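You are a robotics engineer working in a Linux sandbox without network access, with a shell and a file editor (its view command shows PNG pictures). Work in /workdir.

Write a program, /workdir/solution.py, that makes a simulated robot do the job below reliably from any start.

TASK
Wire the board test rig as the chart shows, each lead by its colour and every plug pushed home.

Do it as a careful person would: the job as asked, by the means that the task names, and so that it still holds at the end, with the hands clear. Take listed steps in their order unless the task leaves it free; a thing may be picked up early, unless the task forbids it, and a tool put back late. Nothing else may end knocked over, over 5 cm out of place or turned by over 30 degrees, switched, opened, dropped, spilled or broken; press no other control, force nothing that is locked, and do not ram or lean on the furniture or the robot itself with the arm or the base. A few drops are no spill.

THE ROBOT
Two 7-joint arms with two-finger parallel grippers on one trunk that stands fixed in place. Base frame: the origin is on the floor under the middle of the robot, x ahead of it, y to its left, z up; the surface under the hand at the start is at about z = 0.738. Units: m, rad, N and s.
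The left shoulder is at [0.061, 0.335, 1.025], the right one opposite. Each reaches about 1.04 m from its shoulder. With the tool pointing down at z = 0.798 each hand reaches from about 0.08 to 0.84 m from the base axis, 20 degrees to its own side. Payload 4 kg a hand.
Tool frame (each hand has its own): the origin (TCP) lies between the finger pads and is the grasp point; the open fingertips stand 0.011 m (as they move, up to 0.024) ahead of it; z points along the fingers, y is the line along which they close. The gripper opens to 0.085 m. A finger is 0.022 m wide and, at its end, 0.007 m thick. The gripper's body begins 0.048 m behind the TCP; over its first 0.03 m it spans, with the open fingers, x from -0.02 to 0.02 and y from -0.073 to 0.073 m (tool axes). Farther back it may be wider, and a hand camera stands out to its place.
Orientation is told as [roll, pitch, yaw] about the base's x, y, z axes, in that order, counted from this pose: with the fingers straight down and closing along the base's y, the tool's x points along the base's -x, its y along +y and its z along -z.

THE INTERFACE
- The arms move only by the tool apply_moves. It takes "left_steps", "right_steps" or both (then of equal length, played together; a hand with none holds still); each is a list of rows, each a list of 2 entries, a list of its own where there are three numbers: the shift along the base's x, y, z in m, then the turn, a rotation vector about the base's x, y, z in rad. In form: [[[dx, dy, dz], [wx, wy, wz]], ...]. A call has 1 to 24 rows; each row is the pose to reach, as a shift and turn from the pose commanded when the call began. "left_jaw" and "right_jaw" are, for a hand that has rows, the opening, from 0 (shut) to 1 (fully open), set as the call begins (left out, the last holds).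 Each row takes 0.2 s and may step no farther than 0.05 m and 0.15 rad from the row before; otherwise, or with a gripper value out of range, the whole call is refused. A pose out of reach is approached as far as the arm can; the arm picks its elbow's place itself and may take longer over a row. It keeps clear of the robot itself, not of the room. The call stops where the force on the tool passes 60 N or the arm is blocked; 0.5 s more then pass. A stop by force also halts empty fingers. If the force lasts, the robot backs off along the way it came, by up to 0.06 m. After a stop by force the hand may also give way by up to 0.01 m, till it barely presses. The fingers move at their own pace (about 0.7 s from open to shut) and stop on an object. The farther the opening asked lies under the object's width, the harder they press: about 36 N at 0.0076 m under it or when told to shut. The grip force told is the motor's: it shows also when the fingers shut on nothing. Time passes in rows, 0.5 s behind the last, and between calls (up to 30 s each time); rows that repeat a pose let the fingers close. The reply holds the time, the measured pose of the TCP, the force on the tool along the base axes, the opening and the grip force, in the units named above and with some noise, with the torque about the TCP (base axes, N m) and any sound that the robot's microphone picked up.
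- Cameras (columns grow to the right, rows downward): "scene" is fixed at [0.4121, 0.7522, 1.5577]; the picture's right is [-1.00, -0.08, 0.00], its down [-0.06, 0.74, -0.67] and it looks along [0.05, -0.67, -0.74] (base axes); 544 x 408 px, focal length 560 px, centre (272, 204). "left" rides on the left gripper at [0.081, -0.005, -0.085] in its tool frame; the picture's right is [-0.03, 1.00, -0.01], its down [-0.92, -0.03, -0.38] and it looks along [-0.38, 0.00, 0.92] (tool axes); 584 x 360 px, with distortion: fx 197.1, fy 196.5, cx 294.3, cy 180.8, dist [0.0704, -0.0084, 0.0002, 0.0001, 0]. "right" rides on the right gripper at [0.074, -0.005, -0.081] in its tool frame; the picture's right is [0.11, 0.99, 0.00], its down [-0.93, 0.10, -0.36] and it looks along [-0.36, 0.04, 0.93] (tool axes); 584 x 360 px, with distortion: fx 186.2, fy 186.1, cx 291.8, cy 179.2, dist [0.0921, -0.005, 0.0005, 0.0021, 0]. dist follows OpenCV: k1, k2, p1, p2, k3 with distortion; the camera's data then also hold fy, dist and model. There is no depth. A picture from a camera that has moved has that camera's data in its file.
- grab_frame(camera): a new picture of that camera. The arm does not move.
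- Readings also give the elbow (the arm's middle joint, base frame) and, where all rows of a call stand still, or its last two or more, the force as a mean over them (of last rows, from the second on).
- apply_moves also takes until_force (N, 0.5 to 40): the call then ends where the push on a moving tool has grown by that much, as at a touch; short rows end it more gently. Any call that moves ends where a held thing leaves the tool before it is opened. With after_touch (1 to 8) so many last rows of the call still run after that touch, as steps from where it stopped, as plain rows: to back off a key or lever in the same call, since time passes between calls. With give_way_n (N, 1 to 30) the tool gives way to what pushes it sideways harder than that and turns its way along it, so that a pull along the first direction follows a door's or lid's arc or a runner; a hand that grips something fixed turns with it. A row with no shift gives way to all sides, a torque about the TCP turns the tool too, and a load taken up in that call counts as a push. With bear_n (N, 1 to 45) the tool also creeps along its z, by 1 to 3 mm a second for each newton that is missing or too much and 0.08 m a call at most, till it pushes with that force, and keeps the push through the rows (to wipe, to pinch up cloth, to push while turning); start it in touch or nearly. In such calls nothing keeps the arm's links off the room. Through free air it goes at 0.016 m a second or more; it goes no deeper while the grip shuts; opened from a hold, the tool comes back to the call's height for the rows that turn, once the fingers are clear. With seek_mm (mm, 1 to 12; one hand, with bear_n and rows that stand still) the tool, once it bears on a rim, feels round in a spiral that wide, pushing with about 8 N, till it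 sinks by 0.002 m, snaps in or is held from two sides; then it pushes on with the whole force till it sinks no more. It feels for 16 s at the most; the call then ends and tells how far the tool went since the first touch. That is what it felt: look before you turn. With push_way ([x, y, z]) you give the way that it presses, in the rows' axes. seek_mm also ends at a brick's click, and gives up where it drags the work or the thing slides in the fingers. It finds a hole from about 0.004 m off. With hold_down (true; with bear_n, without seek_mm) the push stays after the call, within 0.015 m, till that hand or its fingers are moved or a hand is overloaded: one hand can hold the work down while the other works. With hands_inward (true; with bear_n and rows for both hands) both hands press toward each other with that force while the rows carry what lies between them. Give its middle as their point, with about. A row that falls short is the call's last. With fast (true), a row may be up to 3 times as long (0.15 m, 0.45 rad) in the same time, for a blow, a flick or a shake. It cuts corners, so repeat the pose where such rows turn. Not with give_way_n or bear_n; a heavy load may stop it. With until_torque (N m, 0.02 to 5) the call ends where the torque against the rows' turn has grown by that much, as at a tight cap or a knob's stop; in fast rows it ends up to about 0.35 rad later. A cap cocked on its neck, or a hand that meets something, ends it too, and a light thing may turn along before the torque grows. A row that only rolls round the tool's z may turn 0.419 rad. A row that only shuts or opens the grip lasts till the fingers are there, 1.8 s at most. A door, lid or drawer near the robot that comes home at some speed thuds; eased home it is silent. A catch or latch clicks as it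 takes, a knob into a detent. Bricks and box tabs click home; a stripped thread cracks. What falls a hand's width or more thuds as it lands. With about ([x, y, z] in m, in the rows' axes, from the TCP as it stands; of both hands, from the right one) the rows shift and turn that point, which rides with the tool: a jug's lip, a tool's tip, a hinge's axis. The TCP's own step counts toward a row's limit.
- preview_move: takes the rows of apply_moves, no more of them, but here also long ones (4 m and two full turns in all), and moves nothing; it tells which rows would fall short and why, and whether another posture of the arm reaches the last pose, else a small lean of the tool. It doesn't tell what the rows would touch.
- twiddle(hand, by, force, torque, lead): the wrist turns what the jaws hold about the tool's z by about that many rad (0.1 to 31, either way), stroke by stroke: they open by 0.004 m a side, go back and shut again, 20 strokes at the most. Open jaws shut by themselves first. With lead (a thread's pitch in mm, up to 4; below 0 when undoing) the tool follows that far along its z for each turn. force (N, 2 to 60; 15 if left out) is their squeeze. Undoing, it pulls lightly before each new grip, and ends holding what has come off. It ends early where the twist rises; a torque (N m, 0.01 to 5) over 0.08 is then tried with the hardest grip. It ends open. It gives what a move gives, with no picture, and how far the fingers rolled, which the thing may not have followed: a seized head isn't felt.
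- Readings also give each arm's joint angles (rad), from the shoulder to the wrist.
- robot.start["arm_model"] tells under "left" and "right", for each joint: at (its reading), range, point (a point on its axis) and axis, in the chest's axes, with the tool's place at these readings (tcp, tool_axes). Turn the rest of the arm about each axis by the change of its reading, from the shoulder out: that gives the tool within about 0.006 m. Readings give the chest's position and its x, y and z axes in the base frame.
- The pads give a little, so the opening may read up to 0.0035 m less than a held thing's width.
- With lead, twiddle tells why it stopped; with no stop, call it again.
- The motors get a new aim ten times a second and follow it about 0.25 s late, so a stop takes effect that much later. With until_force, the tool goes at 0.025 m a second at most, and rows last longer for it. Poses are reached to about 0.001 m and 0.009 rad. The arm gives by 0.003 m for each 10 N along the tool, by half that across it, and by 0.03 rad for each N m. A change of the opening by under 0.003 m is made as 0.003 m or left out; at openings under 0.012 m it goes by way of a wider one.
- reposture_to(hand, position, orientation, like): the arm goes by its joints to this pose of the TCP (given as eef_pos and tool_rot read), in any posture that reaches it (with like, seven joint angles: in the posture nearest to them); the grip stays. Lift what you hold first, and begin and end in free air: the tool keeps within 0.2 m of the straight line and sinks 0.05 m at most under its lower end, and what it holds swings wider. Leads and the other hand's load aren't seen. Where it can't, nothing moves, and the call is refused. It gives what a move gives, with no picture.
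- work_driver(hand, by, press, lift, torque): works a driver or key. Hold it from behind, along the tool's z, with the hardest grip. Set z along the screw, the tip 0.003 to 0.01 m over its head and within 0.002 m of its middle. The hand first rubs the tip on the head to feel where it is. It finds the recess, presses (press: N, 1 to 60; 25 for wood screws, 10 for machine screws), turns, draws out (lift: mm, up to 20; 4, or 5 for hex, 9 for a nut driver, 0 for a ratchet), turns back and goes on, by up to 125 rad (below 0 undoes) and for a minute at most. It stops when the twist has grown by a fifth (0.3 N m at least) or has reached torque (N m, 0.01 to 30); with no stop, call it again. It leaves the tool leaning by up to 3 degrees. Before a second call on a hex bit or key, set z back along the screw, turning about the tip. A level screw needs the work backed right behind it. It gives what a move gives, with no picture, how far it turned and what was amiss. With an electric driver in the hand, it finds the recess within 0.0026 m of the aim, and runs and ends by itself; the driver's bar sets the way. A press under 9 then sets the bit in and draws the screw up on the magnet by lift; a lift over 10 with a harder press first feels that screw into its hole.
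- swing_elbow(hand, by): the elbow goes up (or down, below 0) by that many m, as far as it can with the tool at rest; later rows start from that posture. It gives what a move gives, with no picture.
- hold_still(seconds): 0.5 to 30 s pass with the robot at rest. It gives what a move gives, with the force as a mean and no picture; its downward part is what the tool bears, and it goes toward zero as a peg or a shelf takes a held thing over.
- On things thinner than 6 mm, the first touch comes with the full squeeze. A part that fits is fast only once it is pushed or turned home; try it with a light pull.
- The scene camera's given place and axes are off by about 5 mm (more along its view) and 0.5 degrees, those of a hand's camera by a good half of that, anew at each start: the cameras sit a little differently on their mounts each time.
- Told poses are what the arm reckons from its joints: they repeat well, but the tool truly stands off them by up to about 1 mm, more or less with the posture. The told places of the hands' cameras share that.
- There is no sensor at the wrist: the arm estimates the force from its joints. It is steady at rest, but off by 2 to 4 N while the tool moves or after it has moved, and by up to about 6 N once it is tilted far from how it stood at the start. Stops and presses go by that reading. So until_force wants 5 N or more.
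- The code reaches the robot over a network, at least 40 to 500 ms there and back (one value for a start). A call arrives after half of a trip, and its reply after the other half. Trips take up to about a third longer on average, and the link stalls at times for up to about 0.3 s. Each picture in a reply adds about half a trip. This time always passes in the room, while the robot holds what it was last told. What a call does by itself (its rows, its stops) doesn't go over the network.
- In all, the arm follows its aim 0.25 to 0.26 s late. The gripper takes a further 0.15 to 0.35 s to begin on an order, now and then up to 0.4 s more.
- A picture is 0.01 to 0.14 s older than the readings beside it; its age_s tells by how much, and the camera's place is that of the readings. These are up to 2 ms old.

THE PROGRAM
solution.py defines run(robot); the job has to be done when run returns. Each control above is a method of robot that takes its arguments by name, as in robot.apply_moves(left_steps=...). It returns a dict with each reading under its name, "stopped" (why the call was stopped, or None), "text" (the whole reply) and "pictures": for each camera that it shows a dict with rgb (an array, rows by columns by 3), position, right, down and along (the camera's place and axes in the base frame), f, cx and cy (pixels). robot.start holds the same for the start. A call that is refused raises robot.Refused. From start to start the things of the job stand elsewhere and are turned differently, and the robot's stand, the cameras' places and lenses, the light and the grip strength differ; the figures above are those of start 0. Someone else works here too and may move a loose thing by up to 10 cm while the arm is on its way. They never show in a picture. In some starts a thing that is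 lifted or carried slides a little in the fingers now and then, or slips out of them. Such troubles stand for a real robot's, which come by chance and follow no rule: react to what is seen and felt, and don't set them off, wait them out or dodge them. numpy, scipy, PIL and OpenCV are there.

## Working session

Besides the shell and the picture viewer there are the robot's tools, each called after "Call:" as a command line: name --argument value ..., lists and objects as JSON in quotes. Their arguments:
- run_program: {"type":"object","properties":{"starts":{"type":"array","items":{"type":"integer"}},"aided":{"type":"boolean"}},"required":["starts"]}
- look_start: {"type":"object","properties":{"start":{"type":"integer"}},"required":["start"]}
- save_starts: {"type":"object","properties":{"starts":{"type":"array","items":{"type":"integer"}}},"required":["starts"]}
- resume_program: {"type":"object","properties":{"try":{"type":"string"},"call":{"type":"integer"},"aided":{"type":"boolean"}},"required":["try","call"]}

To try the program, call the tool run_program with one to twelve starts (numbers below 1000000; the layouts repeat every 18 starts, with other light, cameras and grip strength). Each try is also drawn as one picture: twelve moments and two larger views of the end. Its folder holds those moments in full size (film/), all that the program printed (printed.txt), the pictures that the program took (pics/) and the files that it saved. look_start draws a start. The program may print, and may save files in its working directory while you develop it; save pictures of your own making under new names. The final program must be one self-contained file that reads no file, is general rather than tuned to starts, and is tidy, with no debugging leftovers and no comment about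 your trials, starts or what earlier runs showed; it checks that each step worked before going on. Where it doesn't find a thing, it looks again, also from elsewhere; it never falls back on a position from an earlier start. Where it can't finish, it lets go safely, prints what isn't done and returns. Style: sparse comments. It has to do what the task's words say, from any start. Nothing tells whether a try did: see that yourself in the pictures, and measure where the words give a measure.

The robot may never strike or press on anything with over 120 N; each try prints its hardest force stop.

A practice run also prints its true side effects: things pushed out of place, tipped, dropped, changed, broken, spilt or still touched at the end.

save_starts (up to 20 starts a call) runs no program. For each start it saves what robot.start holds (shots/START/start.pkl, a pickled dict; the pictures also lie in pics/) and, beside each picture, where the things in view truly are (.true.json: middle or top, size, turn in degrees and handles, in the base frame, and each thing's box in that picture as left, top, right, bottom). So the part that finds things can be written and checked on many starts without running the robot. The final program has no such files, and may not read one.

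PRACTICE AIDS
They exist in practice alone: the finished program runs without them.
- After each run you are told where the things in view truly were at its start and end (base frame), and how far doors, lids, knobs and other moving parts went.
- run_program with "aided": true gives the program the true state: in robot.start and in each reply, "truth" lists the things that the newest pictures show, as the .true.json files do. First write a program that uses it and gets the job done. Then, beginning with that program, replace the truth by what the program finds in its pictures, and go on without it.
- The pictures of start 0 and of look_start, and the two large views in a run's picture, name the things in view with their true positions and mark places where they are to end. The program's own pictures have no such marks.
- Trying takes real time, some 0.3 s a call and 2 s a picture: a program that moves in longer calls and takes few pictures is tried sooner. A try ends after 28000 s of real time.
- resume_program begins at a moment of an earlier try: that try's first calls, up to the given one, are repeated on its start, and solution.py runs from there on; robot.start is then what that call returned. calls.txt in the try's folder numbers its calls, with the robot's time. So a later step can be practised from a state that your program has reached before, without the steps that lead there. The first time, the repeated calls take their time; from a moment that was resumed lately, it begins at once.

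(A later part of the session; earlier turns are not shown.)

```bash
cd /workdir && cat src/g_hands.py
```

```text
from f_survey import *

HANG = 0.37  # from a held plug down to the tip of the lead's loose end
PINCH = 0.0085  # how much of a plug's body the picking hand holds
LIGHT_PULL, FIRM_PULL = 7, 16  # N; the rig has to be held against the firm one
LEANS = (0, 0.22, 0.44)  # of the hand against a plug that it pushes; leaning, it reaches farther
FIRM_PUSH = {"bear_n": 45, "give_way_n": 2}
DRAW = 0.7  # the slope at which a cord is drawn from under the board

# A plug in a hand: the front of its body in the tool's axes, and the tool's pitch at which its pin points down.
Hold = namedtuple("Hold", "hand kind nose lean")


def pinched(hand, kind):
    """Held from above by the front of its body, the pin on the camera's side."""
    clearance = -0.0004 if kind is CORD else 0.0007
    return Hold(hand, kind, np.array([PINCH - FINGER_HALF, 0, FINGER_END - kind.height / 2 + clearance]), -np.pi / 2)


def held_lengthwise(hand, kind, lean):
    """Held from behind by the rest of its body."""
    out = PINCH + 0.002 + FINGER_HALF * np.sin(lean)
    return Hold(hand, kind, np.array([-out * np.sin(lean), 0, FINGER_END + out * np.cos(lean)]), lean)


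def nose_of(plug):
    return plug.centre + plug.axis * plug.kind.body / 2


def at_height(point, z):
    return np.array([point[0], point[1], z])


def both_ways(yaw, goal):
    turn = wrap(goal - yaw)
    return yaw + turn, yaw + turn - np.copysign(2 * np.pi, turn)


def withdrawn(aim):
    return shifted(aim, aim_axes(aim) @ [0.01, 0, -0.1])


def offering(hold, point, yaw):
    """The aim that holds a plug out from the side, its rear tipped toward the robot so that the cord droops that way."""
    return aim_at(point, hold.nose, yaw, -1.4, 0.6 * SIDES[hold.hand])


def taking(hold, point, offer):
    """The way in to a plug that is held out; closing across the other hand's grip sets the plug straight."""
    ahead, over, beyond = aim_axes(offer).T
    over = over * np.sign(over[2])
    yaw, pitch, roll = angles_of(np.column_stack([over, np.cross(ahead, over), ahead]), np.pi)
    at = aim_at(point, hold.nose, yaw, pitch + hold.lean, roll)
    above = shifted(at, 0.06 * over - 0.04 * ahead)
    return shifted(above, 0.06 * beyond + 0.015 * UP), above, shifted(at, -0.012 * ahead), at


class Hands:
    """Picks plugs off the bench, passes them from hand to hand and pushes them home."""

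    def __init__(self, body):
        self.body, self.room, self.hold, self.seated = body, body.room, None, {}

    def check_hold(self, hold):
        """A flat plug that lay askew may be held across its corners."""
        width, kind = self.body.width(hold.hand), hold.kind
        if not kind.width - (0.0028 if kind is CORD else 0.0013) < width < kind.width + (0.0026 if kind.width > kind.height else 0.0013):
            raise Trouble("the %s hand doesn't hold it as it should" % hold.hand)

    def holding(self):
        return self.hold is not None and self.body.width(self.hold.hand) > 0.0005

    def draws(self, hold, plug, grip):
        """(cost, aims) that draw the cord out along the plug, if it may run under the rig's board."""
        rig, line = self.room.rig, nose_of(plug) - np.outer(np.linspace(0, 0.2, 21), plug.axis)
        near = line[self.room.from_board(line) < np.linspace(0.015, 0.05, 21)]
        if not len(near):
            return []
        outward, found = rig.axes[:, 1] * np.sign(rig.local(plug.centre)[1]), []
        for cost, way in ((0, plug.axis + outward), (0.2, outward), (0.4, plug.axis)):
            yaw, slope = both_ways(grip[3], heading(way) + np.pi)[0], unit(way) * np.cos(DRAW) + UP * np.sin(DRAW)
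            found.append((cost, [aim_at(near[0] + length * slope, hold.nose, yaw, DRAW)
                                 for length in (max(np.linalg.norm(line[0] - near[0]), 0.08), 0.36)]))
        return found

    def meets(self, giver, anchor):
        """(cost, place) for passing a plug on, best first: so high that its lead hangs free, or near the lead's other end."""
        rig, found = self.room.rig, []
        handy = np.array([self.body.arms[giver].shoulder[0] + 0.47, rig.centre[1], 0])
        for ahead, aside in product((0, -0.08, 0.08), (0, -0.05, 0.05, -0.1, 0.1, 0.15)):
            by = np.array([ahead, SIDES[giver] * aside, 0])
            place = rig.centre + by + (HANG + 0.03) * UP if anchor is None else anchor + by + [0.05, -0.05 * SIDES[giver], 0.19]
            found.append((2 * np.linalg.norm((place - handy)[:2]) + 40 * (anchor is not None) * by @ by, place))
        return sorted(found, key=lambda meet: meet[0])

    def lifts(self, hold, start, anchor=None, draws=()):
        """Costs and paths up, till the lead hangs free or toward its other end's socket, and on to the other hand."""
        rig, up, found = self.room.rig, raised(start, 0.06), []
        if anchor is None:
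            aside = np.copysign(0.29, rig.local(start[:3])[1])
            tops = [rig.centre + self.room.bench.axes @ [x, aside, HANG] for x in (0.02, -0.06, -0.13)]
        else:
            tops = [at_height(anchor + share * (start[:3] - anchor), rig.top + 0.16) for share in (0.6, 0.3)]
        meet = self.meets(hold.hand, anchor)[0][1]
        meets = list(product((meet, meet - [0, 0.05 * SIDES[hold.hand], 0]), (0, -0.5, 0.5)))
        for (i, top), yaw, pitch in product(enumerate(tops), both_ways(start[3], GIVING_YAW[hold.hand]), (0, -0.4, -0.8)):
            high, offers = aim_at(top, hold.nose, yaw, pitch), [offering(hold, place, yaw + turn) for place, turn in meets]
            for (cost, aims), offer in product([*draws, (2 * bool(draws), [up, (2 * up + high) / 3])], offers):
                found.append((cost + 0.05 * i, [raised(start, 0.03), *aims, high, offer, withdrawn(offer)]))
        return zip(*found)

    def ways_up(self, anchor, hold, plug, grip):
        return self.lifts(hold, grip, anchor, self.draws(hold, plug, grip) if anchor is None else [])

    def ways_aside(self, shifts, hold, cord, grip):
        return zip(*[(cost, [raised(grip, 0.035), shifted(grip, by + 0.035 * UP), shifted(grip, by + 0.003 * UP)]) for cost, by in shifts])

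    def close_view(self, hand, plug, ways):
        """Looks straight down on a plug, if the hand can take it and go on by one of the ways."""
        body, hold = self.body, pinched(hand, plug.kind)
        grip = aim_at(nose_of(plug), hold.nose, heading(plug.axis) + np.pi)
        view = aim_at(nose_of(plug) + 0.14 * UP, body.eyes[hand], grip[3])
        if self.room.from_board(view[:3]) < 0.06:
            view[2] = self.room.rig.top + 0.07
        costs, paths = ways(hold, plug, grip)
        plans = body.plan(hand, [[view, raised(grip, view[2] - grip[2]), grip, *path] for path in paths], costs)
        if not plans:
            return None
        body.start_best(plans, jaw=0.025)
        return Ground(body.look(hand), self.room)

    def pinch(self, hand, plug, opening, ways):
        """Takes a plug or a cord that lies on the bench; tells the aim of the grip and the best way on."""
        body, hold, now = self.body, pinched(hand, plug.kind), self.body.aims[hand]
        grip = aim_at(nose_of(plug), hold.nose, both_ways(now[3], heading(plug.axis) + np.pi)[0])
        above = raised(grip, now[2] - grip[2])
        costs, paths = ways(hold, plug, grip)
        path = paths[body.choose(hand, [[above, grip, *path] for path in paths], np.array(costs))]
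        body.travel(hand, above, raised(grip, 0.022), jaw=opening, step=0.03)
        body.travel(hand, grip, step=0.005)
        if body.force(hand)[2] > 16:
            raise Trouble("a finger came down on something")
        body.grip(hand, 0)
        kind = min([CORD] if plug.kind is CORD else kinds_of(plug.colour), key=lambda kind: abs(kind.width - body.width(hand)))
        pos, axes = body.pose(hand)
        nose = (at_height(nose_of(plug), self.room.rig.table + kind.height / 2) - pos) @ axes
        hold = hold._replace(kind=kind, nose=nose * [1, 0, 1])
        self.check_hold(hold)
        self.hold = hold
        return grip, path

    def pick(self, hand, plug, opening, anchor):
        grip, lift = self.pinch(hand, plug, opening, partial(self.ways_up, anchor))
        if anchor is not None:
            self.body.travel(hand, *lift[:4], step=0.03)
        elif not self.pull(LIGHT_PULL, *lift[:4]):
            self.free_lead(grip)

    def drag(self, hand, cord, shifts):
        """Moves a cord by the best of these (cost, shift) pairs; tells the shift."""
        grip, path = self.pinch(hand, cord, 0.014, partial(self.ways_aside, shifts))
        self.body.travel(hand, *path, step=0.015)
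        self.let_go(hand)
        return (path[-1] - grip)[:3]

    def pull(self, force, *aims):
        """Lifts a lead on with care; tells whether it came along."""
        came = self.body.move(self.hold.hand, *aims, step=0.045, until_force=force) or not self.body.state["stopped"]
        self.check_hold(self.hold)
        return came

    def free_lead(self, grip):
        """Draws out a lead that is caught under the board while the other hand tilts the rig, or else lays its plug back."""
        body, hold, rig, back = self.body, self.hold, self.room.rig, (raised(grip, 0.04), raised(grip, 0.013))
        edge, outward = rig.world(np.clip(rig.local(grip[:3]), *BOARD_BOX)), rig.axes[:, 1] * SIDES[hold.hand]
        outs = [aim_at(edge + 0.27 * (np.cos(slope) * rot_z(turn) @ outward + np.sin(slope) * UP), hold.nose, grip[3], pitch)
                for slope, turn, pitch in product((0.5, 0.9), (0, -0.5, 0.5), (0.4, 0))]
        costs, lifts = self.lifts(hold, grip, None, [(0.05 * i, [back[0], out]) for i, out in enumerate(outs)])
        helper = other(hold.hand)
        try:
            body.travel(hold.hand, *back, step=0.015)
            with self.rig_held(helper, SIDES[hold.hand]) as gripped:
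                lift, start = lifts[body.choose(hold.hand, [lift[:4] for lift in lifts], np.array(costs))], body.aims[helper]
                for tilt in np.array([-0.15, 0.15]) * (rot_z(start[3])[:, 0] @ rig.axes[:, 1]):
                    heave = [*0.003 * outward[:2], 0.022, 0, 0, tilt] if gripped else [0, 0, -0.018, 0, 0, 0]
                    body.move(helper, *np.linspace(body.aims[helper], start + heave, 8))
                    if self.pull(FIRM_PULL, *lift[:4]):
                        return
            raise Trouble("its cord is caught under the rig")
        except Trouble:
            if self.holding():
                body.move(hold.hand, *back, step=0.015)
            self.let_go(hold.hand)
            raise

    @contextmanager
    def rig_held(self, hand, side):
        """Holds one end of the rig by the module that the fingers can span; tells whether they got round it."""
        body, rig = self.body, self.room.rig
        x0, x1 = np.divide(MODULES["adapter" if side > 0 else "ammeter"][0][:2], 1000)
        reaches = (0.157, 0.3), (0.157, 0.45), (0.14, 0.45), (0.14, 0.6), (0.125, 0.65)
        options = [(np.array([(x0 + x1) / 2, side * y, -0.018]), rig.yaw + np.pi + sign * side * np.pi / 2, sign * pitch)
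                   for y, pitch in reaches for sign in (-1, 1)]
        grips = [aim_at(rig.world(place), OPEN_TIPS, yaw, pitch) for place, yaw, pitch in options]
        plans = body.plan(hand, [[raised(grip, 0.07), raised(grip, 0.025)] for grip in grips], 0.1 * np.arange(len(grips)))
        place, yaw, pitch = options[body.start_best(plans, jaw=FULL_OPENING).index]
        seen = self.room.follow_rig(body.look(hand)) or rig
        for play in (0, 0.0015, -0.0015, 0.003, -0.003):
            aim = aim_at(seen.world(place + [play, 0, 0]), OPEN_TIPS, yaw + seen.yaw - rig.yaw, pitch)
            body.travel(hand, raised(aim, 0.03), step=0.02)
            if body.move(hand, aim, until_force=12) or body.aims[hand][2] < aim[2] + 0.007:
                body.grip(hand, 0)
                break
        start = body.aims[hand]
        try:
            yield x1 - x0 - 0.005 < body.width(hand) < FULL_OPENING - 0.0003
        finally:
            body.move(hand, [*body.pose(hand)[0][:2], *start[2:]], step=0.004)
            body.grip(hand, FULL_OPENING)
            body.shift(hand, 0.05 * UP, step=0.015)
            self.rise(hand)
            park(body, hand, rig.centre)

    def layings(self, hold, yaw, socket, place, poses):
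        """Paths that set a lead's hanging end down, for (turn from the arm's line, pitch) poses of the hand."""
        inward, paths = unit(at_height(self.room.rig.socket(socket) - place, 0)), []
        yaw = both_ways(yaw, heading(self.body.arms[hold.hand].shoulder - place))[0]
        for turn, pitch in poses:
            top = (place - (0.04 + 0.03 * pitch) * rot_z(yaw + turn)[:, 0]
                   + (0.24 + 0.045 * pitch + hold.kind.body + hold.kind.pin) * UP)
            points = [top + 0.02 * inward + 0.12 * UP, top + 0.02 * (UP - inward), top + 0.08 * inward - 0.06 * UP]
            paths.append([aim_at(point, hold.nose, yaw + turn, pitch + hold.lean) for point in points])
        return paths

    def lay_out(self, spots):
        """Sets the lead's hanging end down at one of the (cost, socket, place) spots; tells the place."""
        yaw, poses = self.body.aims[self.hold.hand][3], list(product((0, -0.6, 0.6, -1.3, 1.3), (0, 0.45, 0.85, 1.2)))
        paths = [path for _, socket, place in spots for path in self.layings(self.hold, yaw, socket, place, poses)]
        best = self.body.choose(self.hold.hand, paths, np.repeat([spot[0] for spot in spots], len(poses)))
        self.body.travel(self.hold.hand, paths[best][0], step=0.03, swinging=True)
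        self.body.travel(self.hold.hand, *paths[best][1:])
        return spots[best // len(poses)][2]

    def socket_yaws(self, kind, yaw):
        """The yaws round the given one at which a hand can seat this kind of plug."""
        if kind not in USB_KINDS:
            return yaw + np.radians(np.arange(-120, 121, 30))
        slot = self.room.rig.yaw + np.pi / 2 * (kind.width < kind.height)
        return [turn for flip in (0, np.pi) for turn in both_ways(yaw, slot + flip) if abs(turn - yaw) < 4]

    def deliveries(self, hold, yaw, socket, slack):
        """(cost, path) to the socket, such that the cord's slack comes down to one side of it."""
        goal = self.room.rig.socket(socket)
        tip, aside, low = goal + hold.kind.pin * UP, at_height(slack, 0), min(slack[2], 0.05)
        return [(0.6 * (1 - share) - 0.4 * unit(aside) @ rot_z(turn)[:, 0],
                 [aim_at(tip + share * aside + slack[2] * UP, hold.nose, turn, hold.lean + 0.25)]
                 + [aim_at(point, hold.nose, turn, hold.lean) for point in (tip + share * aside + low * UP, tip + low * UP, goal)])
                for turn in self.socket_yaws(hold.kind, yaw) for share in (1, 0.5, 0)]

    def hold_out(self, socket, slack, spot, anchor):
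        """Holds the plug out where the other hand can take it and deliver it; gives that hand's plans and holds."""
        body, giving = self.body, self.hold
        taker, now = other(giving.hand), body.aims[giving.hand]
        holds = [held_lengthwise(taker, crosswise(giving.kind), lean) for lean in LEANS]
        facing = both_ways(now[3], GIVING_YAW[giving.hand])[0]
        meets = list(product(self.meets(giving.hand, anchor), (0, -0.5, 0.5)))
        aims = [offering(giving, place, facing + turn) for (_, place), turn in meets]
        costs = np.array([cost + 0.2 * abs(turn) + body.ease(taker, taking(holds[0], place, aim)[0])
                          for ((cost, place), turn), aim in zip(meets, aims)])
        for limit in (3, 3.5, 4, 5, np.inf, np.inf):
            best = body.choose(giving.hand, [[aim, withdrawn(aim)] for aim in aims], costs)
            body.travel(giving.hand, aims[best])
            (pos, axes), options = body.pose(giving.hand), []
            for hold in holds:
                way = taking(hold, pos + axes @ giving.nose, aims[best])
                yaw = way[0][3]
                detours = [[]] if spot is None else self.layings(hold, yaw, socket, spot, [(-0.6, 0.45), (0.6, 0.45), (0, 1.2)])
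                options += [(hold, cost + 2 * hold.lean, [*way, *detour, *path])
                            for detour in detours for cost, path in self.deliveries(hold, yaw, socket, slack)]
            plans = body.plan(taker, [option[2] for option in options], [option[1] for option in options], rival=False)
            if any(plan.cost < limit for plan in plans):
                return plans, [option[0] for option in options]
            costs += np.exp(-np.linalg.norm((aims - aims[best]) / [0.1, 0.1, 0.1, 1, 1, 1], axis=1))
        raise Trouble("the hands find no place to pass the plug")

    def hand_over(self, socket, slack, spot=None, anchor=None):
        """The other hand takes the plug from behind, so that it can push along it."""
        body, giver, taker = self.body, self.hold.hand, other(self.hold.hand)
        plans, holds = self.hold_out(socket, slack, spot, anchor)
        plan = body.start_best(plans, jaw=0.044)
        self.check_hold(self.hold)
        aside, above, behind, at = plan.path[:4]
        body.travel(taker, above, (above + 3 * behind) / 4, behind, (behind + at) / 2, at, step=0.02)
        body.grip(taker, 0)
        try:
            self.check_hold(holds[plan.index])
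        except Trouble:
            body.grip(taker, 0.044)
            body.travel(taker, behind, above, aside, step=0.02)
            raise
        body.grip(giver, 0.03)
        self.hold = holds[plan.index]
        body.move(giver, withdrawn(body.aims[giver]), step=0.025)
        self.check_hold(self.hold)
        park(body, giver, max(plan.path, key=lambda aim: SIDES[giver] * aim[1])[:3])

    def hover(self, socket, slack):
        """Brings the plug over its socket; tells the aim at which it will be home."""
        body, hold, rig = self.body, self.hold, None
        for height in (0.03, 0.1, 0.03, 0.14, 0.06):
            if rig is not self.room.rig:
                rig = self.room.rig
                costs, paths = zip(*self.deliveries(hold, body.aims[hold.hand][3], socket, slack))
                *path, home = paths[body.choose(hold.hand, paths, np.array(costs))]
            body.travel(hold.hand, *path, raised(home, hold.kind.pin + height))
            view, path = body.look(hold.hand), []
            ring, score = find_ring(view, rig, socket, 0.006)
            seen = self.room.follow_rig(view, 0.76 if score > 0.65 else 0.68)
            if rig is self.room.rig and (score > 0.65 or seen):
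                return shifted(home, (ring if score > 0.65 else seen.socket(socket)) - rig.socket(socket))
        raise Trouble(socket + " doesn't show")

    def insert(self, socket, slack):
        body, hold, home = self.body, self.hold, self.hover(socket, slack)
        hand, mouth = hold.hand, raised(home, hold.kind.pin + 0.0005)
        self.seated[socket] = hold.kind, home[3], slack
        seeks = (1.5, 3.5, 5) if hold.kind in USB_KINDS else (4, 6, 8)
        for stir, seek, force in zip((0, 0.016, 0.02), seeks, (28, 34, 40)):
            body.travel(hand, raised(mouth, 0.004), step=0.01)
            if stir:  # the pin pushes aside any cord that lies in the way
                spiral = [shifted(mouth, min(turn / 6, 1) * stir * rot_z(turn)[:, 0]) for turn in np.linspace(0, 12.5, 20)]
                body.travel(hand, *spiral, raised(mouth, 0.002))
            if self.push_home(home, {"bear_n": force, "seek_mm": seek}, FIRM_PUSH):
                return
            body.move(hand, raised(body.aims[hand], mouth[2] + 0.012 - body.aims[hand][2]), step=0.004)
            body.resync(hand)
        raise Trouble("the plug didn't go into " + socket)

    def push_home(self, home, *pushes):
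        """Pushes in these ways, unless the pin stays on the rim; tells whether the plug snapped in."""
        body, hand, seated = self.body, self.hold.hand, self.count_seated()
        for options in pushes:
            body.move(hand, *[body.aims[hand]] * 4, push_way=[0, 0, -1], **options)
            on_rim = body.pose(hand)[0][2] > home[2] + self.hold.kind.pin - 0.001
            body.unload(hand)
            if self.count_seated() > seated or on_rim:
                break
        return self.count_seated() > seated

    def count_seated(self):
        """Each plug snaps as it goes home and pops as it comes out."""
        return self.body.heard.count("snap") - self.body.heard.count("pop")

    def regrip(self, socket, onward=()):
        """Grips a plug where it was seated; tells the aims at these further (height, tilt) pairs, or None if it isn't there."""
        body, (kind, yaw, _), goal = self.body, self.seated[socket], self.room.rig.socket(socket)
        hand, colour = body.nearest(goal), self.room.filled.pop(socket)
        options = [(held_lengthwise(hand, kind, lean), turn) for lean in LEANS for turn in self.socket_yaws(kind, yaw)]
        paths = [[aim_at(goal + height * UP, hold.nose, turn, hold.lean + tilt) for height, tilt in ((0.1, 0), (0, 0), *onward)]
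                 for hold, turn in options]
        try:
            park(body, other(hand), goal)
            plan = body.start_best(body.plan(hand, paths, [abs(turn - yaw) + 2 * hold.lean for hold, turn in options]), jaw=kind.width + 0.012)
            seen = self.room.follow_rig(body.look(hand)) or self.room.rig
            home, *rest = [shifted(aim, seen.socket(socket) - goal) for aim in plan.path[1:]]
            body.move(hand, home, until_force=15)
            body.grip(hand, 0)
        finally:
            self.room.filled[socket] = colour
        if abs(body.width(hand) - kind.width - 0.001) > 0.0025:
            return self.let_go(hand)
        self.hold = options[plan.index][0]
        return rest

    def unplug(self, socket):
        """Pulls a plug out again and lifts its lead clear."""
        body, aims = self.body, self.regrip(socket, [(0.03, 0), (HANG - 0.05, 0.5)])
        if aims is None:
            raise Trouble("the plug in %s can't be gripped" % socket)
        hand, seated = self.hold.hand, self.count_seated()
        body.move(hand, *aims[:1] * 10, step=0.003)
        if self.count_seated() == seated:
            body.relax(hand)
            self.leave_plug(socket)
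            raise Trouble("the plug in %s doesn't come out" % socket)
        del self.room.filled[socket]
        if not self.pull(LIGHT_PULL, aims[1]):
            raise Trouble("the lead is caught")

    def rise(self, hand):
        """Goes up, and back where the arm would be too short."""
        body, arm = self.body, self.body.arms[hand]
        aim = raised(body.aims[hand], max(self.room.rig.top + 0.15 - body.aims[hand][2], 0))
        span = aim[:3] - arm.hand * aim_axes(aim)[:, 2] - arm.shoulder
        excess = max(np.linalg.norm(span) + 0.025 - arm.upper - arm.fore, 0)
        body.move(hand, shifted(aim, -1.2 * excess * unit(at_height(span, 0))), step=0.025)
        body.resync(hand)

    def let_go(self, hand):
        self.hold = None
        self.body.grip(hand, self.body.width(hand) + 0.012)
        self.rise(hand)

    def leave_plug(self, socket):
        """Draws the fingers sideways off a seated plug, away from its cord, and up; another way where they catch."""
        body, hand, self.hold = self.body, self.hold.hand, None
        start, slack = body.aims[hand], self.seated[socket][2]
        away = rot_z(start[3])[:, 0] * -np.copysign(0.02, rot_z(start[3])[:, 0] @ slack)
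        body.grip(hand, body.width(hand) + 0.011)
        for way in (away, -away, 1.3 * away):
            aside = shifted(start, way + 0.002 * UP)
            body.move(hand, start, aside, raised(aside, 0.008), step=0.008)
            if body.move(hand, raised(aside, 0.07), until_force=7) or not body.state["stopped"]:
                break
            body.move(hand, aside, step=0.012)
        self.rise(hand)

    def put_down(self, lines, height):
        """Comes down from this height along one of the (cost, first place, last place) lines and lets go."""
        hold, rig = self.hold, self.room.rig
        now, paths, costs = self.body.aims[hold.hand], [], []
        pitches = (0, -0.3) if hold.lean < 0 else (1.0, 0.7)
        for (cost, first, last), turn, pitch in product(lines, (0, -0.7, 0.7, -1.5, 1.5, -2.3, 2.3), pitches):
            low = 0.009 + hold.kind.pin * np.cos(pitch - hold.lean)
            points = [at_height(first, rig.table + height), at_height(last, rig.table + low + 0.03), at_height(last, rig.table + low)]
            paths.append([raised(now, max(rig.top + 0.15 - now[2], 0))] + [aim_at(point, hold.nose, now[3] + turn, pitch) for point in points])
            costs.append(cost)
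        self.body.travel(hold.hand, *paths[self.body.choose(hold.hand, paths, np.array(costs))])
        self.let_go(hold.hand)
```

```bash
cd /workdir && cat src/d_motion.py
```

```text
from c_arm import *

FULL_OPENING = 0.085
FINGER_END, FINGER_HALF, OPEN_TIPS = 0.0237, 0.011, 0.012 * UP
STORED = (0.53, 0.98, 0.45)  # from where on, and how high, instruments fill the bench's far left corner
SWING_ROWS = 6  # a hanging lead stays calm if the hand takes one full swing to start and to stop
GIVE = np.array([0.0002, 0.0002, 0.00055])  # m per N
# Spheres (x, y, z, radius) that cover the hand behind its fingertips, in the tool's axes.
HAND_SPHERES = np.array([
    [0, 0.018, -0.012, 0.012], [0, -0.018, -0.012, 0.012], [0, 0.035, -0.045, 0.02], [0, -0.035, -0.045, 0.02],
    [0, 0.05, -0.075, 0.022], [0, -0.05, -0.075, 0.022], [0, 0, -0.05, 0.02], [0, 0, -0.095, 0.04],
    [0, 0, -0.135, 0.045], [0, 0, -0.185, 0.047], [0, 0, -0.245, 0.05], [0, 0, -0.31, 0.06],
    [0.084, 0, -0.097, 0.024], [0.055, 0.025, -0.16, 0.028], [0.055, -0.025, -0.16, 0.028], [-0.05, 0, -0.1, 0.022]])
ARM_RADII = np.concatenate([HAND_SPHERES[:, 3], [0.05, 0.05, 0.055, 0.075, 0.07, 0.065, 0.065, 0.07]])

Plan = namedtuple("Plan", "cost hand index path posture way")


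def other(hand):
    return HANDS[1 - HANDS.index(hand)]


def aim_axes(aim):
    """Tool axes of aims given as (x, y, z, yaw, pitch, roll); with pitch over 0 the camera is uppermost."""
    aim = np.asarray(aim)
    turn = Rotation.from_euler("ZXY", aim.reshape(-1, 6)[:, [3, 5, 4]])
    return turn.as_matrix().reshape(aim.shape[:-1] + (3, 3)) @ DOWN


def angles_of(axes, near_yaw):
    yaw, roll, pitch = Rotation.from_matrix(axes @ DOWN).as_euler("ZXY")
    return near_yaw + wrap(yaw - near_yaw), pitch, roll


def aim_at(point, held, yaw, pitch=0.0, roll=0.0):
    """The aim that brings a point given in the tool's axes to a point in the room."""
    aim = np.array([*point, yaw, pitch, roll])
    return shifted(aim, -aim_axes(aim) @ held)


def shifted(aim, by):
    return np.asarray(aim) + [*by, 0, 0, 0]


def raised(aim, height):
    return shifted(aim, height * UP)


def box_distance(points, half):
    d = np.abs(points) - half
    return np.linalg.norm(np.maximum(d, 0), axis=-1) + np.minimum(d.max(-1), 0)


def spheres(points, tool):
    hand = points[:, 7, None] + HAND_SPHERES[:, :3] @ tool.transpose(0, 2, 1)
    share = np.array([0.25, 0.5, 0.75, 1])[:, None]
    links = [points[:, a, None] + (points[:, b] - points[:, a])[:, None] * share for a, b in ((5, 3), (3, 1))]
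    return np.concatenate([hand] + links, 1)


class Room:
    """What the arms keep clear of. The bench's frame lies at its near right corner, the chart's at its foot."""

    def __init__(self, rig, bench, chart):
        self.rig, self.bench, self.chart = rig, bench, chart
        self.filled, self.pale, self.rig_top = {}, None, None

    def follow_rig(self, view, least_score=0.68):
        """Takes the rig's pose from a picture if it has been moved; tells the pose that the picture shows, if any."""
        score, seen = self.rig_top.locate(view, self.rig)
        if score < least_score:
            return None
        if np.linalg.norm(seen.world(MODULE_BOX) - self.rig.world(MODULE_BOX), axis=1).max() > 0.005:
            self.rig = seen
        return seen

    def on_bench(self, points):
        """How far points are inside the edges of the bench's top."""
        local = self.bench.local(points)[..., :2]
        return np.minimum(local, [BENCH_DEPTH, BENCH_WIDTH] - local).min(-1)

    def from_board(self, points):
        return box_distance(self.rig.local(points)[..., :2], BOARD_BOX[1, :2])

    def distance(self, points):
        rig = self.rig
        local = rig.local(points)
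        gaps = [points[..., 2] - rig.table, box_distance(local + [0, 0, 0.05], [0.103, 0.173, 0.05])]
        for name in self.filled:
            gaps.append(box_distance(points - rig.socket(name), [0, 0, 0.035]) - 0.007)
        x, y, z = np.moveaxis(self.chart.local(points), -1, 0)
        face = z * np.sin(CHART_LEAN) - x * np.cos(CHART_LEAN)
        gaps.append(np.maximum.reduce([face, np.abs(y) - CHART_WIDTH / 2, z - 0.27]) - 0.012)
        x, y, z = np.moveaxis(self.bench.local(points), -1, 0)
        gaps.append(y - np.interp(z, [0.3, 0.5], [0.008, 0.03]))
        gaps.append(np.maximum.reduce([STORED[0] - x, STORED[1] - y, z - STORED[2]]))
        gaps.append(np.hypot(points[..., 0] + 0.03, points[..., 1]) - 0.06)
        return np.minimum.reduce(gaps)


class Body:
    """The robot's two arms: where they are aimed, and how they get elsewhere."""

    def __init__(self, robot, start):
        self.robot, self.state, self.room, self.heard = robot, start, None, ""
        self.arms = {h: Arm(start["arm_model"][h], start["chest position"]) for h in HANDS}
        self.mounts = {h: np.zeros(6) for h in HANDS}
        self.told, self.aims, self.eyes = {}, {h: np.zeros(6) for h in HANDS}, {}
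        for hand in HANDS:
            self.resync(hand)
            pos, axes = self.pose(hand)
            self.eyes[hand] = (start["pictures"][hand]["position"] - pos) @ axes

    def call(self, control, **arguments):
        try:
            self.state = getattr(self.robot, control)(**arguments)
        except self.robot.Refused as refusal:
            raise Trouble("a move was refused: %s" % refusal)
        self.heard += str(self.state.get("heard") or "")

    def pose(self, hand):
        turn = Rotation.from_euler("xyz", self.state[hand + "_tool_rot"]).as_matrix()
        return np.array(self.state[hand + "_eef_pos"]), turn @ DOWN

    def joints(self, hand):
        return np.array(self.state[hand + "_joint angles"])

    def width(self, hand):
        return self.state[hand + "_width"]

    def force(self, hand):
        return np.array(self.state[hand + "_wrist_force"])

    def span(self, hand, points):
        """How far out from this hand's shoulder points lie."""
        return np.linalg.norm((points - self.arms[hand].shoulder)[..., :2], axis=-1)

    def nearest(self, point):
        return min(HANDS, key=lambda hand: self.span(hand, point))

    def resync(self, hand):
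        pos, axes = self.told[hand] = self.pose(hand)
        self.aims[hand] = np.array([*pos, *angles_of(axes, self.aims[hand][3])])

    def look(self, camera):
        view = View(self.robot.grab_frame(camera=camera)["pictures"][camera])
        if camera in HANDS:
            view = corrected(view, self.mounts[camera])
            view.tool, view.width = self.pose(camera), self.width(camera)
        return view

    def move(self, hand, *aims, step=0.04, jaw=None, swinging=False, **options):
        """Goes straight from aim to aim; tells whether the hand got there unstopped."""
        rows, last = [], self.aims[hand]
        for aim in aims:
            d = np.asarray(aim) - last
            count = int(max(np.linalg.norm(d[:3]) / step, np.hypot(abs(d[3]) + abs(d[4]), d[5]) / 0.145)) + 1
            rows += [last + d * (i + 1) / count for i in range(count)]
            last = rows[-1]
        if swinging:
            rows = [self.aims[hand]] * (SWING_ROWS - 1) + rows + [last] * (SWING_ROWS - 1)
            rows = [np.mean(rows[i:i + SWING_ROWS], 0) for i in range(len(rows) - SWING_ROWS + 1)]
        if jaw is not None:
            options[hand + "_jaw"] = min(jaw / FULL_OPENING, 1.0)
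        for chunk in np.array_split(rows, -(-len(rows) // 24)):
            pos, axes = self.told[hand]
            steps = [[(row[:3] - pos).tolist(), rotvec(aim_axes(row) @ axes.T).tolist()] for row in chunk]
            self.call("apply_moves", **{hand + "_steps": steps}, **options)
            self.aims[hand], self.told[hand] = chunk[-1], (chunk[-1][:3], aim_axes(chunk[-1]))
            if self.state["stopped"] or "out of reach" in self.state["text"]:
                for halted in HANDS if self.state["stopped"] else [hand]:
                    self.resync(halted)
                return False
        if len(rows) > 3 and np.linalg.norm(self.force(hand)) < 6:
            # In free air the hand comes to rest where the robot really aims it.
            aim = self.aims[hand] = shifted(last, 0.4 * (self.pose(hand)[0] - last[:3]))
            self.told[hand] = aim[:3], aim_axes(aim)
        return True

    def travel(self, hand, *aims, **options):
        if not self.move(hand, *aims, **options):
            raise Trouble("the %s hand didn't get there: %s" % (hand, self.state["stopped"] or "out of reach"))

    def shift(self, hand, by, **options):
        return self.move(hand, shifted(self.aims[hand], by), **options)

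    def relax(self, hand):
        """Aims the hand where it is."""
        self.shift(hand, self.pose(hand)[0] - self.aims[hand][:3], step=0.005)

    def unload(self, hand):
        """Takes back what the arm has given under a push."""
        self.resync(hand)
        if np.linalg.norm(self.force(hand)) > 6:
            self.shift(hand, self.force(hand) * GIVE)
            self.resync(hand)

    def grip(self, hand, opening):
        self.shift(hand, [0, 0, 0], jaw=opening)

    def risk(self, hand, q, rival=None):
        """A cost for each posture: small in the open, infinite where it would touch or pass a joint's end."""
        arm = self.arms[hand]
        points, hinges, tool = arm.forward(q)
        centres = spheres(points, tool)
        gaps = self.room.distance(centres) - ARM_RADII
        near_hand, near_room = gaps[:, :16].min(1), gaps[:, 16:].min(1)
        near_arm = (box_distance(centres[:, :16] - arm.shoulder, [0, 0, 0.15]) - ARM_RADII[:16]).min(1) - 0.09
        if rival is not False:
            rival = self.joints(other(hand)) if rival is None else rival
            others = spheres(*self.arms[other(hand)].forward(rival[None])[::2])[0]
            squares = (centres ** 2).sum(-1)[..., None] + (others ** 2).sum(-1) - 2 * centres @ others.T
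            apart = np.sqrt(np.abs(squares)) - ARM_RADII - ARM_RADII[:, None]
            near_arm = np.minimum(near_arm, apart.min((1, 2)) - 0.015)
        # With the upper arm upright, the elbow may swing to any side.
        margins = np.array([near_hand / 0.015, near_room / 0.06, near_arm / 0.04, arm.slack(q) / 0.2, q[:, 3] / 0.6, np.abs(q[:, 1]) / 0.25])
        cost = [1, 1.5, 1, 1, 1, 3 if hand == "right" else 0.5] @ np.maximum(1 - margins, 0)
        return np.where(margins.min(0) < 0, np.inf, cost + 0.5 * hinges[:, 3, 2] ** 4 + 0.04 * q[:, 0] ** 2)

    def simulate_leg(self, hand, q, begin, end, grace, rival):
        """As simulate, for one straight move; its first steps of grace may be risky."""
        arm, d, worst, travel = self.arms[hand], end - begin, np.zeros(len(q)), np.zeros(len(q))
        counts = np.ceil(np.maximum(np.linalg.norm(d[:, :3], axis=1) / 0.04, np.linalg.norm(d[:, 3:], axis=1) / 0.2))
        for i in range(1, int(counts.max(initial=0)) + 1):
            live = np.flatnonzero(np.isfinite(worst) & (counts >= i))
            if not len(live):
                break
            aims = begin[live] + d[live] * (i / counts[live, None])
            new, reached = arm.settle(q[live], aims[:, :3], aim_axes(aims))
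            jump = np.abs(new - q[live]).max(1)
            cost = np.where(reached & (jump < 0.7), self.risk(hand, new, rival) + 4 * np.maximum(jump - 0.35, 0), np.inf)
            worst[live] = np.maximum(worst[live], np.where(grace[live] >= i, np.minimum(cost, 3), cost))
            travel[live] += jump
            q[live] = new
        return q, worst, travel

    def simulate(self, hand, q, paths, rival=None):
        """Where the arm's joints end up along each path of aims, the worst risk on it, and their travel."""
        arm, q = self.arms[hand], q.copy()
        wrists = np.linalg.norm(paths[..., :3] - arm.hand * aim_axes(paths)[..., 2] - arm.shoulder, axis=-1)
        worst, travel = np.where(wrists.max(1) < arm.upper + arm.fore + 0.005, 0, np.inf), np.zeros(len(q))
        grace = 2 * (np.isinf(self.risk(hand, q, rival)) | (q[:, 3] < 0.25))
        for begin, end in zip(paths.swapaxes(0, 1), paths.swapaxes(0, 1)[1:]):
            live = np.flatnonzero(np.isfinite(worst))
            _, firsts, same = np.unique(np.hstack([q, end])[live], axis=0, return_index=True, return_inverse=True)
            some = live[firsts]
            ends, risks, travels = self.simulate_leg(hand, q[some], begin[some], end[some], (grace * (travel == 0))[some], rival)
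            q[live], worst[live], travel[live] = ends[same], np.maximum(worst[live], risks[same]), travel[live] + travels[same]
        return q, worst, travel

    def approaches(self, hand, aim):
        """Ways from the present aim to another: straight or over the top, turning either way round."""
        now, ways = self.aims[hand], []
        turn = wrap(aim[3] - now[3])
        for yaw in (now[3] + turn, now[3] + turn - np.copysign(2 * np.pi, turn)):
            end = np.array([*aim[:3], yaw, *aim[4:]])
            far = np.linalg.norm(end[:2] - now[:2]) > 0.06 or abs(yaw - now[3]) > 0.6
            height = self.room.rig.top + 0.13 if far else 0
            ways.append([now] + [raised(a, max(height - a[2], 0)) for a in (now, end)] + [end])
        return np.array(ways)

    def ease(self, hand, aim):
        """The least risk of any posture at this aim, the other arm left aside."""
        return self.risk(hand, self.arms[hand].inverse(aim[:3], aim_axes(aim)), False).min(initial=np.inf)

    def plan(self, hand, paths, costs, rival=None):
        """Ranks the ways to take up and follow one of the paths, if need be in another posture."""
        arm, now = self.arms[hand], self.joints(hand)
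        paths = np.array(paths, float)
        firsts, which = np.unique(paths[:, 0], axis=0, return_inverse=True)

        def ranked(starts):
            options = [(i, *start) for k, *start in starts if np.isfinite(start[2]) for i in np.flatnonzero(which == k)]
            if not options:
                return []
            index, postures, ways, efforts = zip(*options)
            _, risks, travels = self.simulate(hand, np.array(postures), paths[list(index)], rival)
            totals = np.take(costs, index) + efforts + risks + 0.05 * travels
            return [Plan(totals[i], hand, index[i], paths[index[i]], postures[i], ways[i])
                    for i in np.argsort(totals) if np.isfinite(totals[i])]

        ways = np.concatenate([self.approaches(hand, aim) for aim in firsts])
        ends, risks, travels = self.simulate(hand, np.tile(now, (len(ways), 1)), ways)
        plans = ranked([(i // 2, ends[i], ways[i], 0.5 * risks[i] + 0.08 * travels[i]) for i in range(len(ways))])
        if not (plans and plans[0].cost < min(costs) + 1.4):
            postures = [arm.inverse(aim[:3], aim_axes(aim)) for aim in firsts]
            plans += ranked([(k, q, None, 0.9 + 0.5 * risk + 0.2 * np.abs(q - now).max())
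                             for k, some in enumerate(postures) for q, risk in zip(some, self.risk(hand, some))])
        return plans

    def joint_route(self, hand, goal):
        """Postures to pass on the way to another, such that the hand stays high and clear."""
        arm, now = self.arms[hand], self.joints(hand)
        ends = arm.forward(np.array([now, goal]))[0][:, 7]
        rng = np.random.default_rng(0)
        vias = (now + goal) / 2 + rng.normal(size=(150, 7)) * np.linspace(0, 1, 150)[:, None] * [1, 0.6, 1, 0.6, 1, 1, 0.5]
        share = np.linspace(0, 1, 13)[1:, None, None]
        q = np.concatenate([now + (vias - now) * share, vias + (goal - vias) * share])
        flat = q.reshape(-1, 7)
        points, _, tool = arm.forward(flat)
        from_ends = np.linalg.norm(points[:, 7, None] - ends, axis=-1)
        floor = np.minimum((ends[:, 2] - 0.012 + 0.5 * from_ends).min(1), self.room.rig.top + 0.12)
        wide = (points[:, 7, 2] < floor) | (points[:, 7, 0] < 0.2) | (np.abs(points[:, 5:, 1]).max(1) > 0.65)
        risks = np.where(wide, np.inf, self.risk(hand, flat)).reshape(q.shape[:2]).max(0)
        totals = risks + 0.3 * (np.abs(vias - now).max(1) + np.abs(goal - vias).max(1)) + np.linspace(0, 0.3, 150)
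        best = totals.argmin()
        if not np.isfinite(totals[best]):
            return None
        track = np.concatenate([ends[:1], points[:, 7].reshape(len(q), -1, 3)[:, best]])
        stops = [0]
        while stops[-1] < len(q):
            a = stops[-1]
            b = len(q) if best == 0 or a >= len(share) else len(share)
            while b > a + 1 and (np.linalg.norm(track[a:b + 1] - np.linspace(track[a], track[b], b + 1 - a), axis=1).max() > 0.12
                                 or track[a:b + 1, 2].min() < min(track[a, 2], track[b, 2]) - 0.03):
                b -= 1
            stops.append(b)
        return q[np.array(stops[1:]) - 1, best]

    def take_up(self, plan, jaw):
        """Brings the arm to a plan's first aim in the plan's posture."""
        hand, aim = plan.hand, plan.path[0]
        if plan.way is not None:
            self.travel(hand, *plan.way[1:], jaw=jaw)
        else:
            route = self.joint_route(hand, plan.posture)
            if route is None:
                return False
            self.grip(hand, jaw)
            points, _, tools = self.arms[hand].forward(route)
            points[-1, 7], tools[-1] = aim[:3], aim_axes(aim)
            for q, pos, axes in zip(route, points[:, 7], tools):
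                self.call("reposture_to", hand=hand, position=pos.tolist(), like=q.tolist(),
                          orientation=Rotation.from_matrix(axes @ DOWN).as_euler("xyz").tolist())
                self.resync(hand)
                if self.state["stopped"]:
                    raise Trouble("the %s arm was stopped on its way" % hand)
        self.aims[hand], self.told[hand] = aim.copy(), (aim[:3], aim_axes(aim))
        return True

    def start_best(self, plans, jaw=None):
        for plan in sorted(plans, key=lambda plan: plan.cost)[:60]:
            if self.take_up(plan, jaw):
                return plan
        raise Trouble("no arm can get there")

    def go(self, hand, aims, costs, jaw=None):
        """Goes to the best of several aims."""
        return self.start_best(self.plan(hand, np.array(aims)[:, None], costs), jaw)

    def choose(self, hand, paths, costs, rival=None):
        """The index of the best path that goes on from the present aim and posture."""
        paths = np.array([[self.aims[hand], *path] for path in paths])
        _, risks, travels = self.simulate(hand, np.tile(self.joints(hand), (len(paths), 1)), paths, rival)
        totals = costs + risks + 0.05 * travels
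        if not np.isfinite(totals.min()):
            raise Trouble("the %s arm finds no clear way on" % hand)
        return totals.argmin()

    def look_at(self, hand, point, distance, yaws, pitches, slant=0.38):
        """A picture of a point, seen at a slant to the tool's z; earlier yaws and pitches (degrees) are liked better."""
        target = self.eyes[hand] + distance * rot_y(-slant) @ UP
        aims = [aim_at(point, target, *np.radians([yaw, pitch])) for yaw in yaws for pitch in pitches]
        self.go(hand, aims, [0.25 * (i + j) for i in range(len(yaws)) for j in range(len(pitches))], jaw=0.02)
        return self.look(hand)
```

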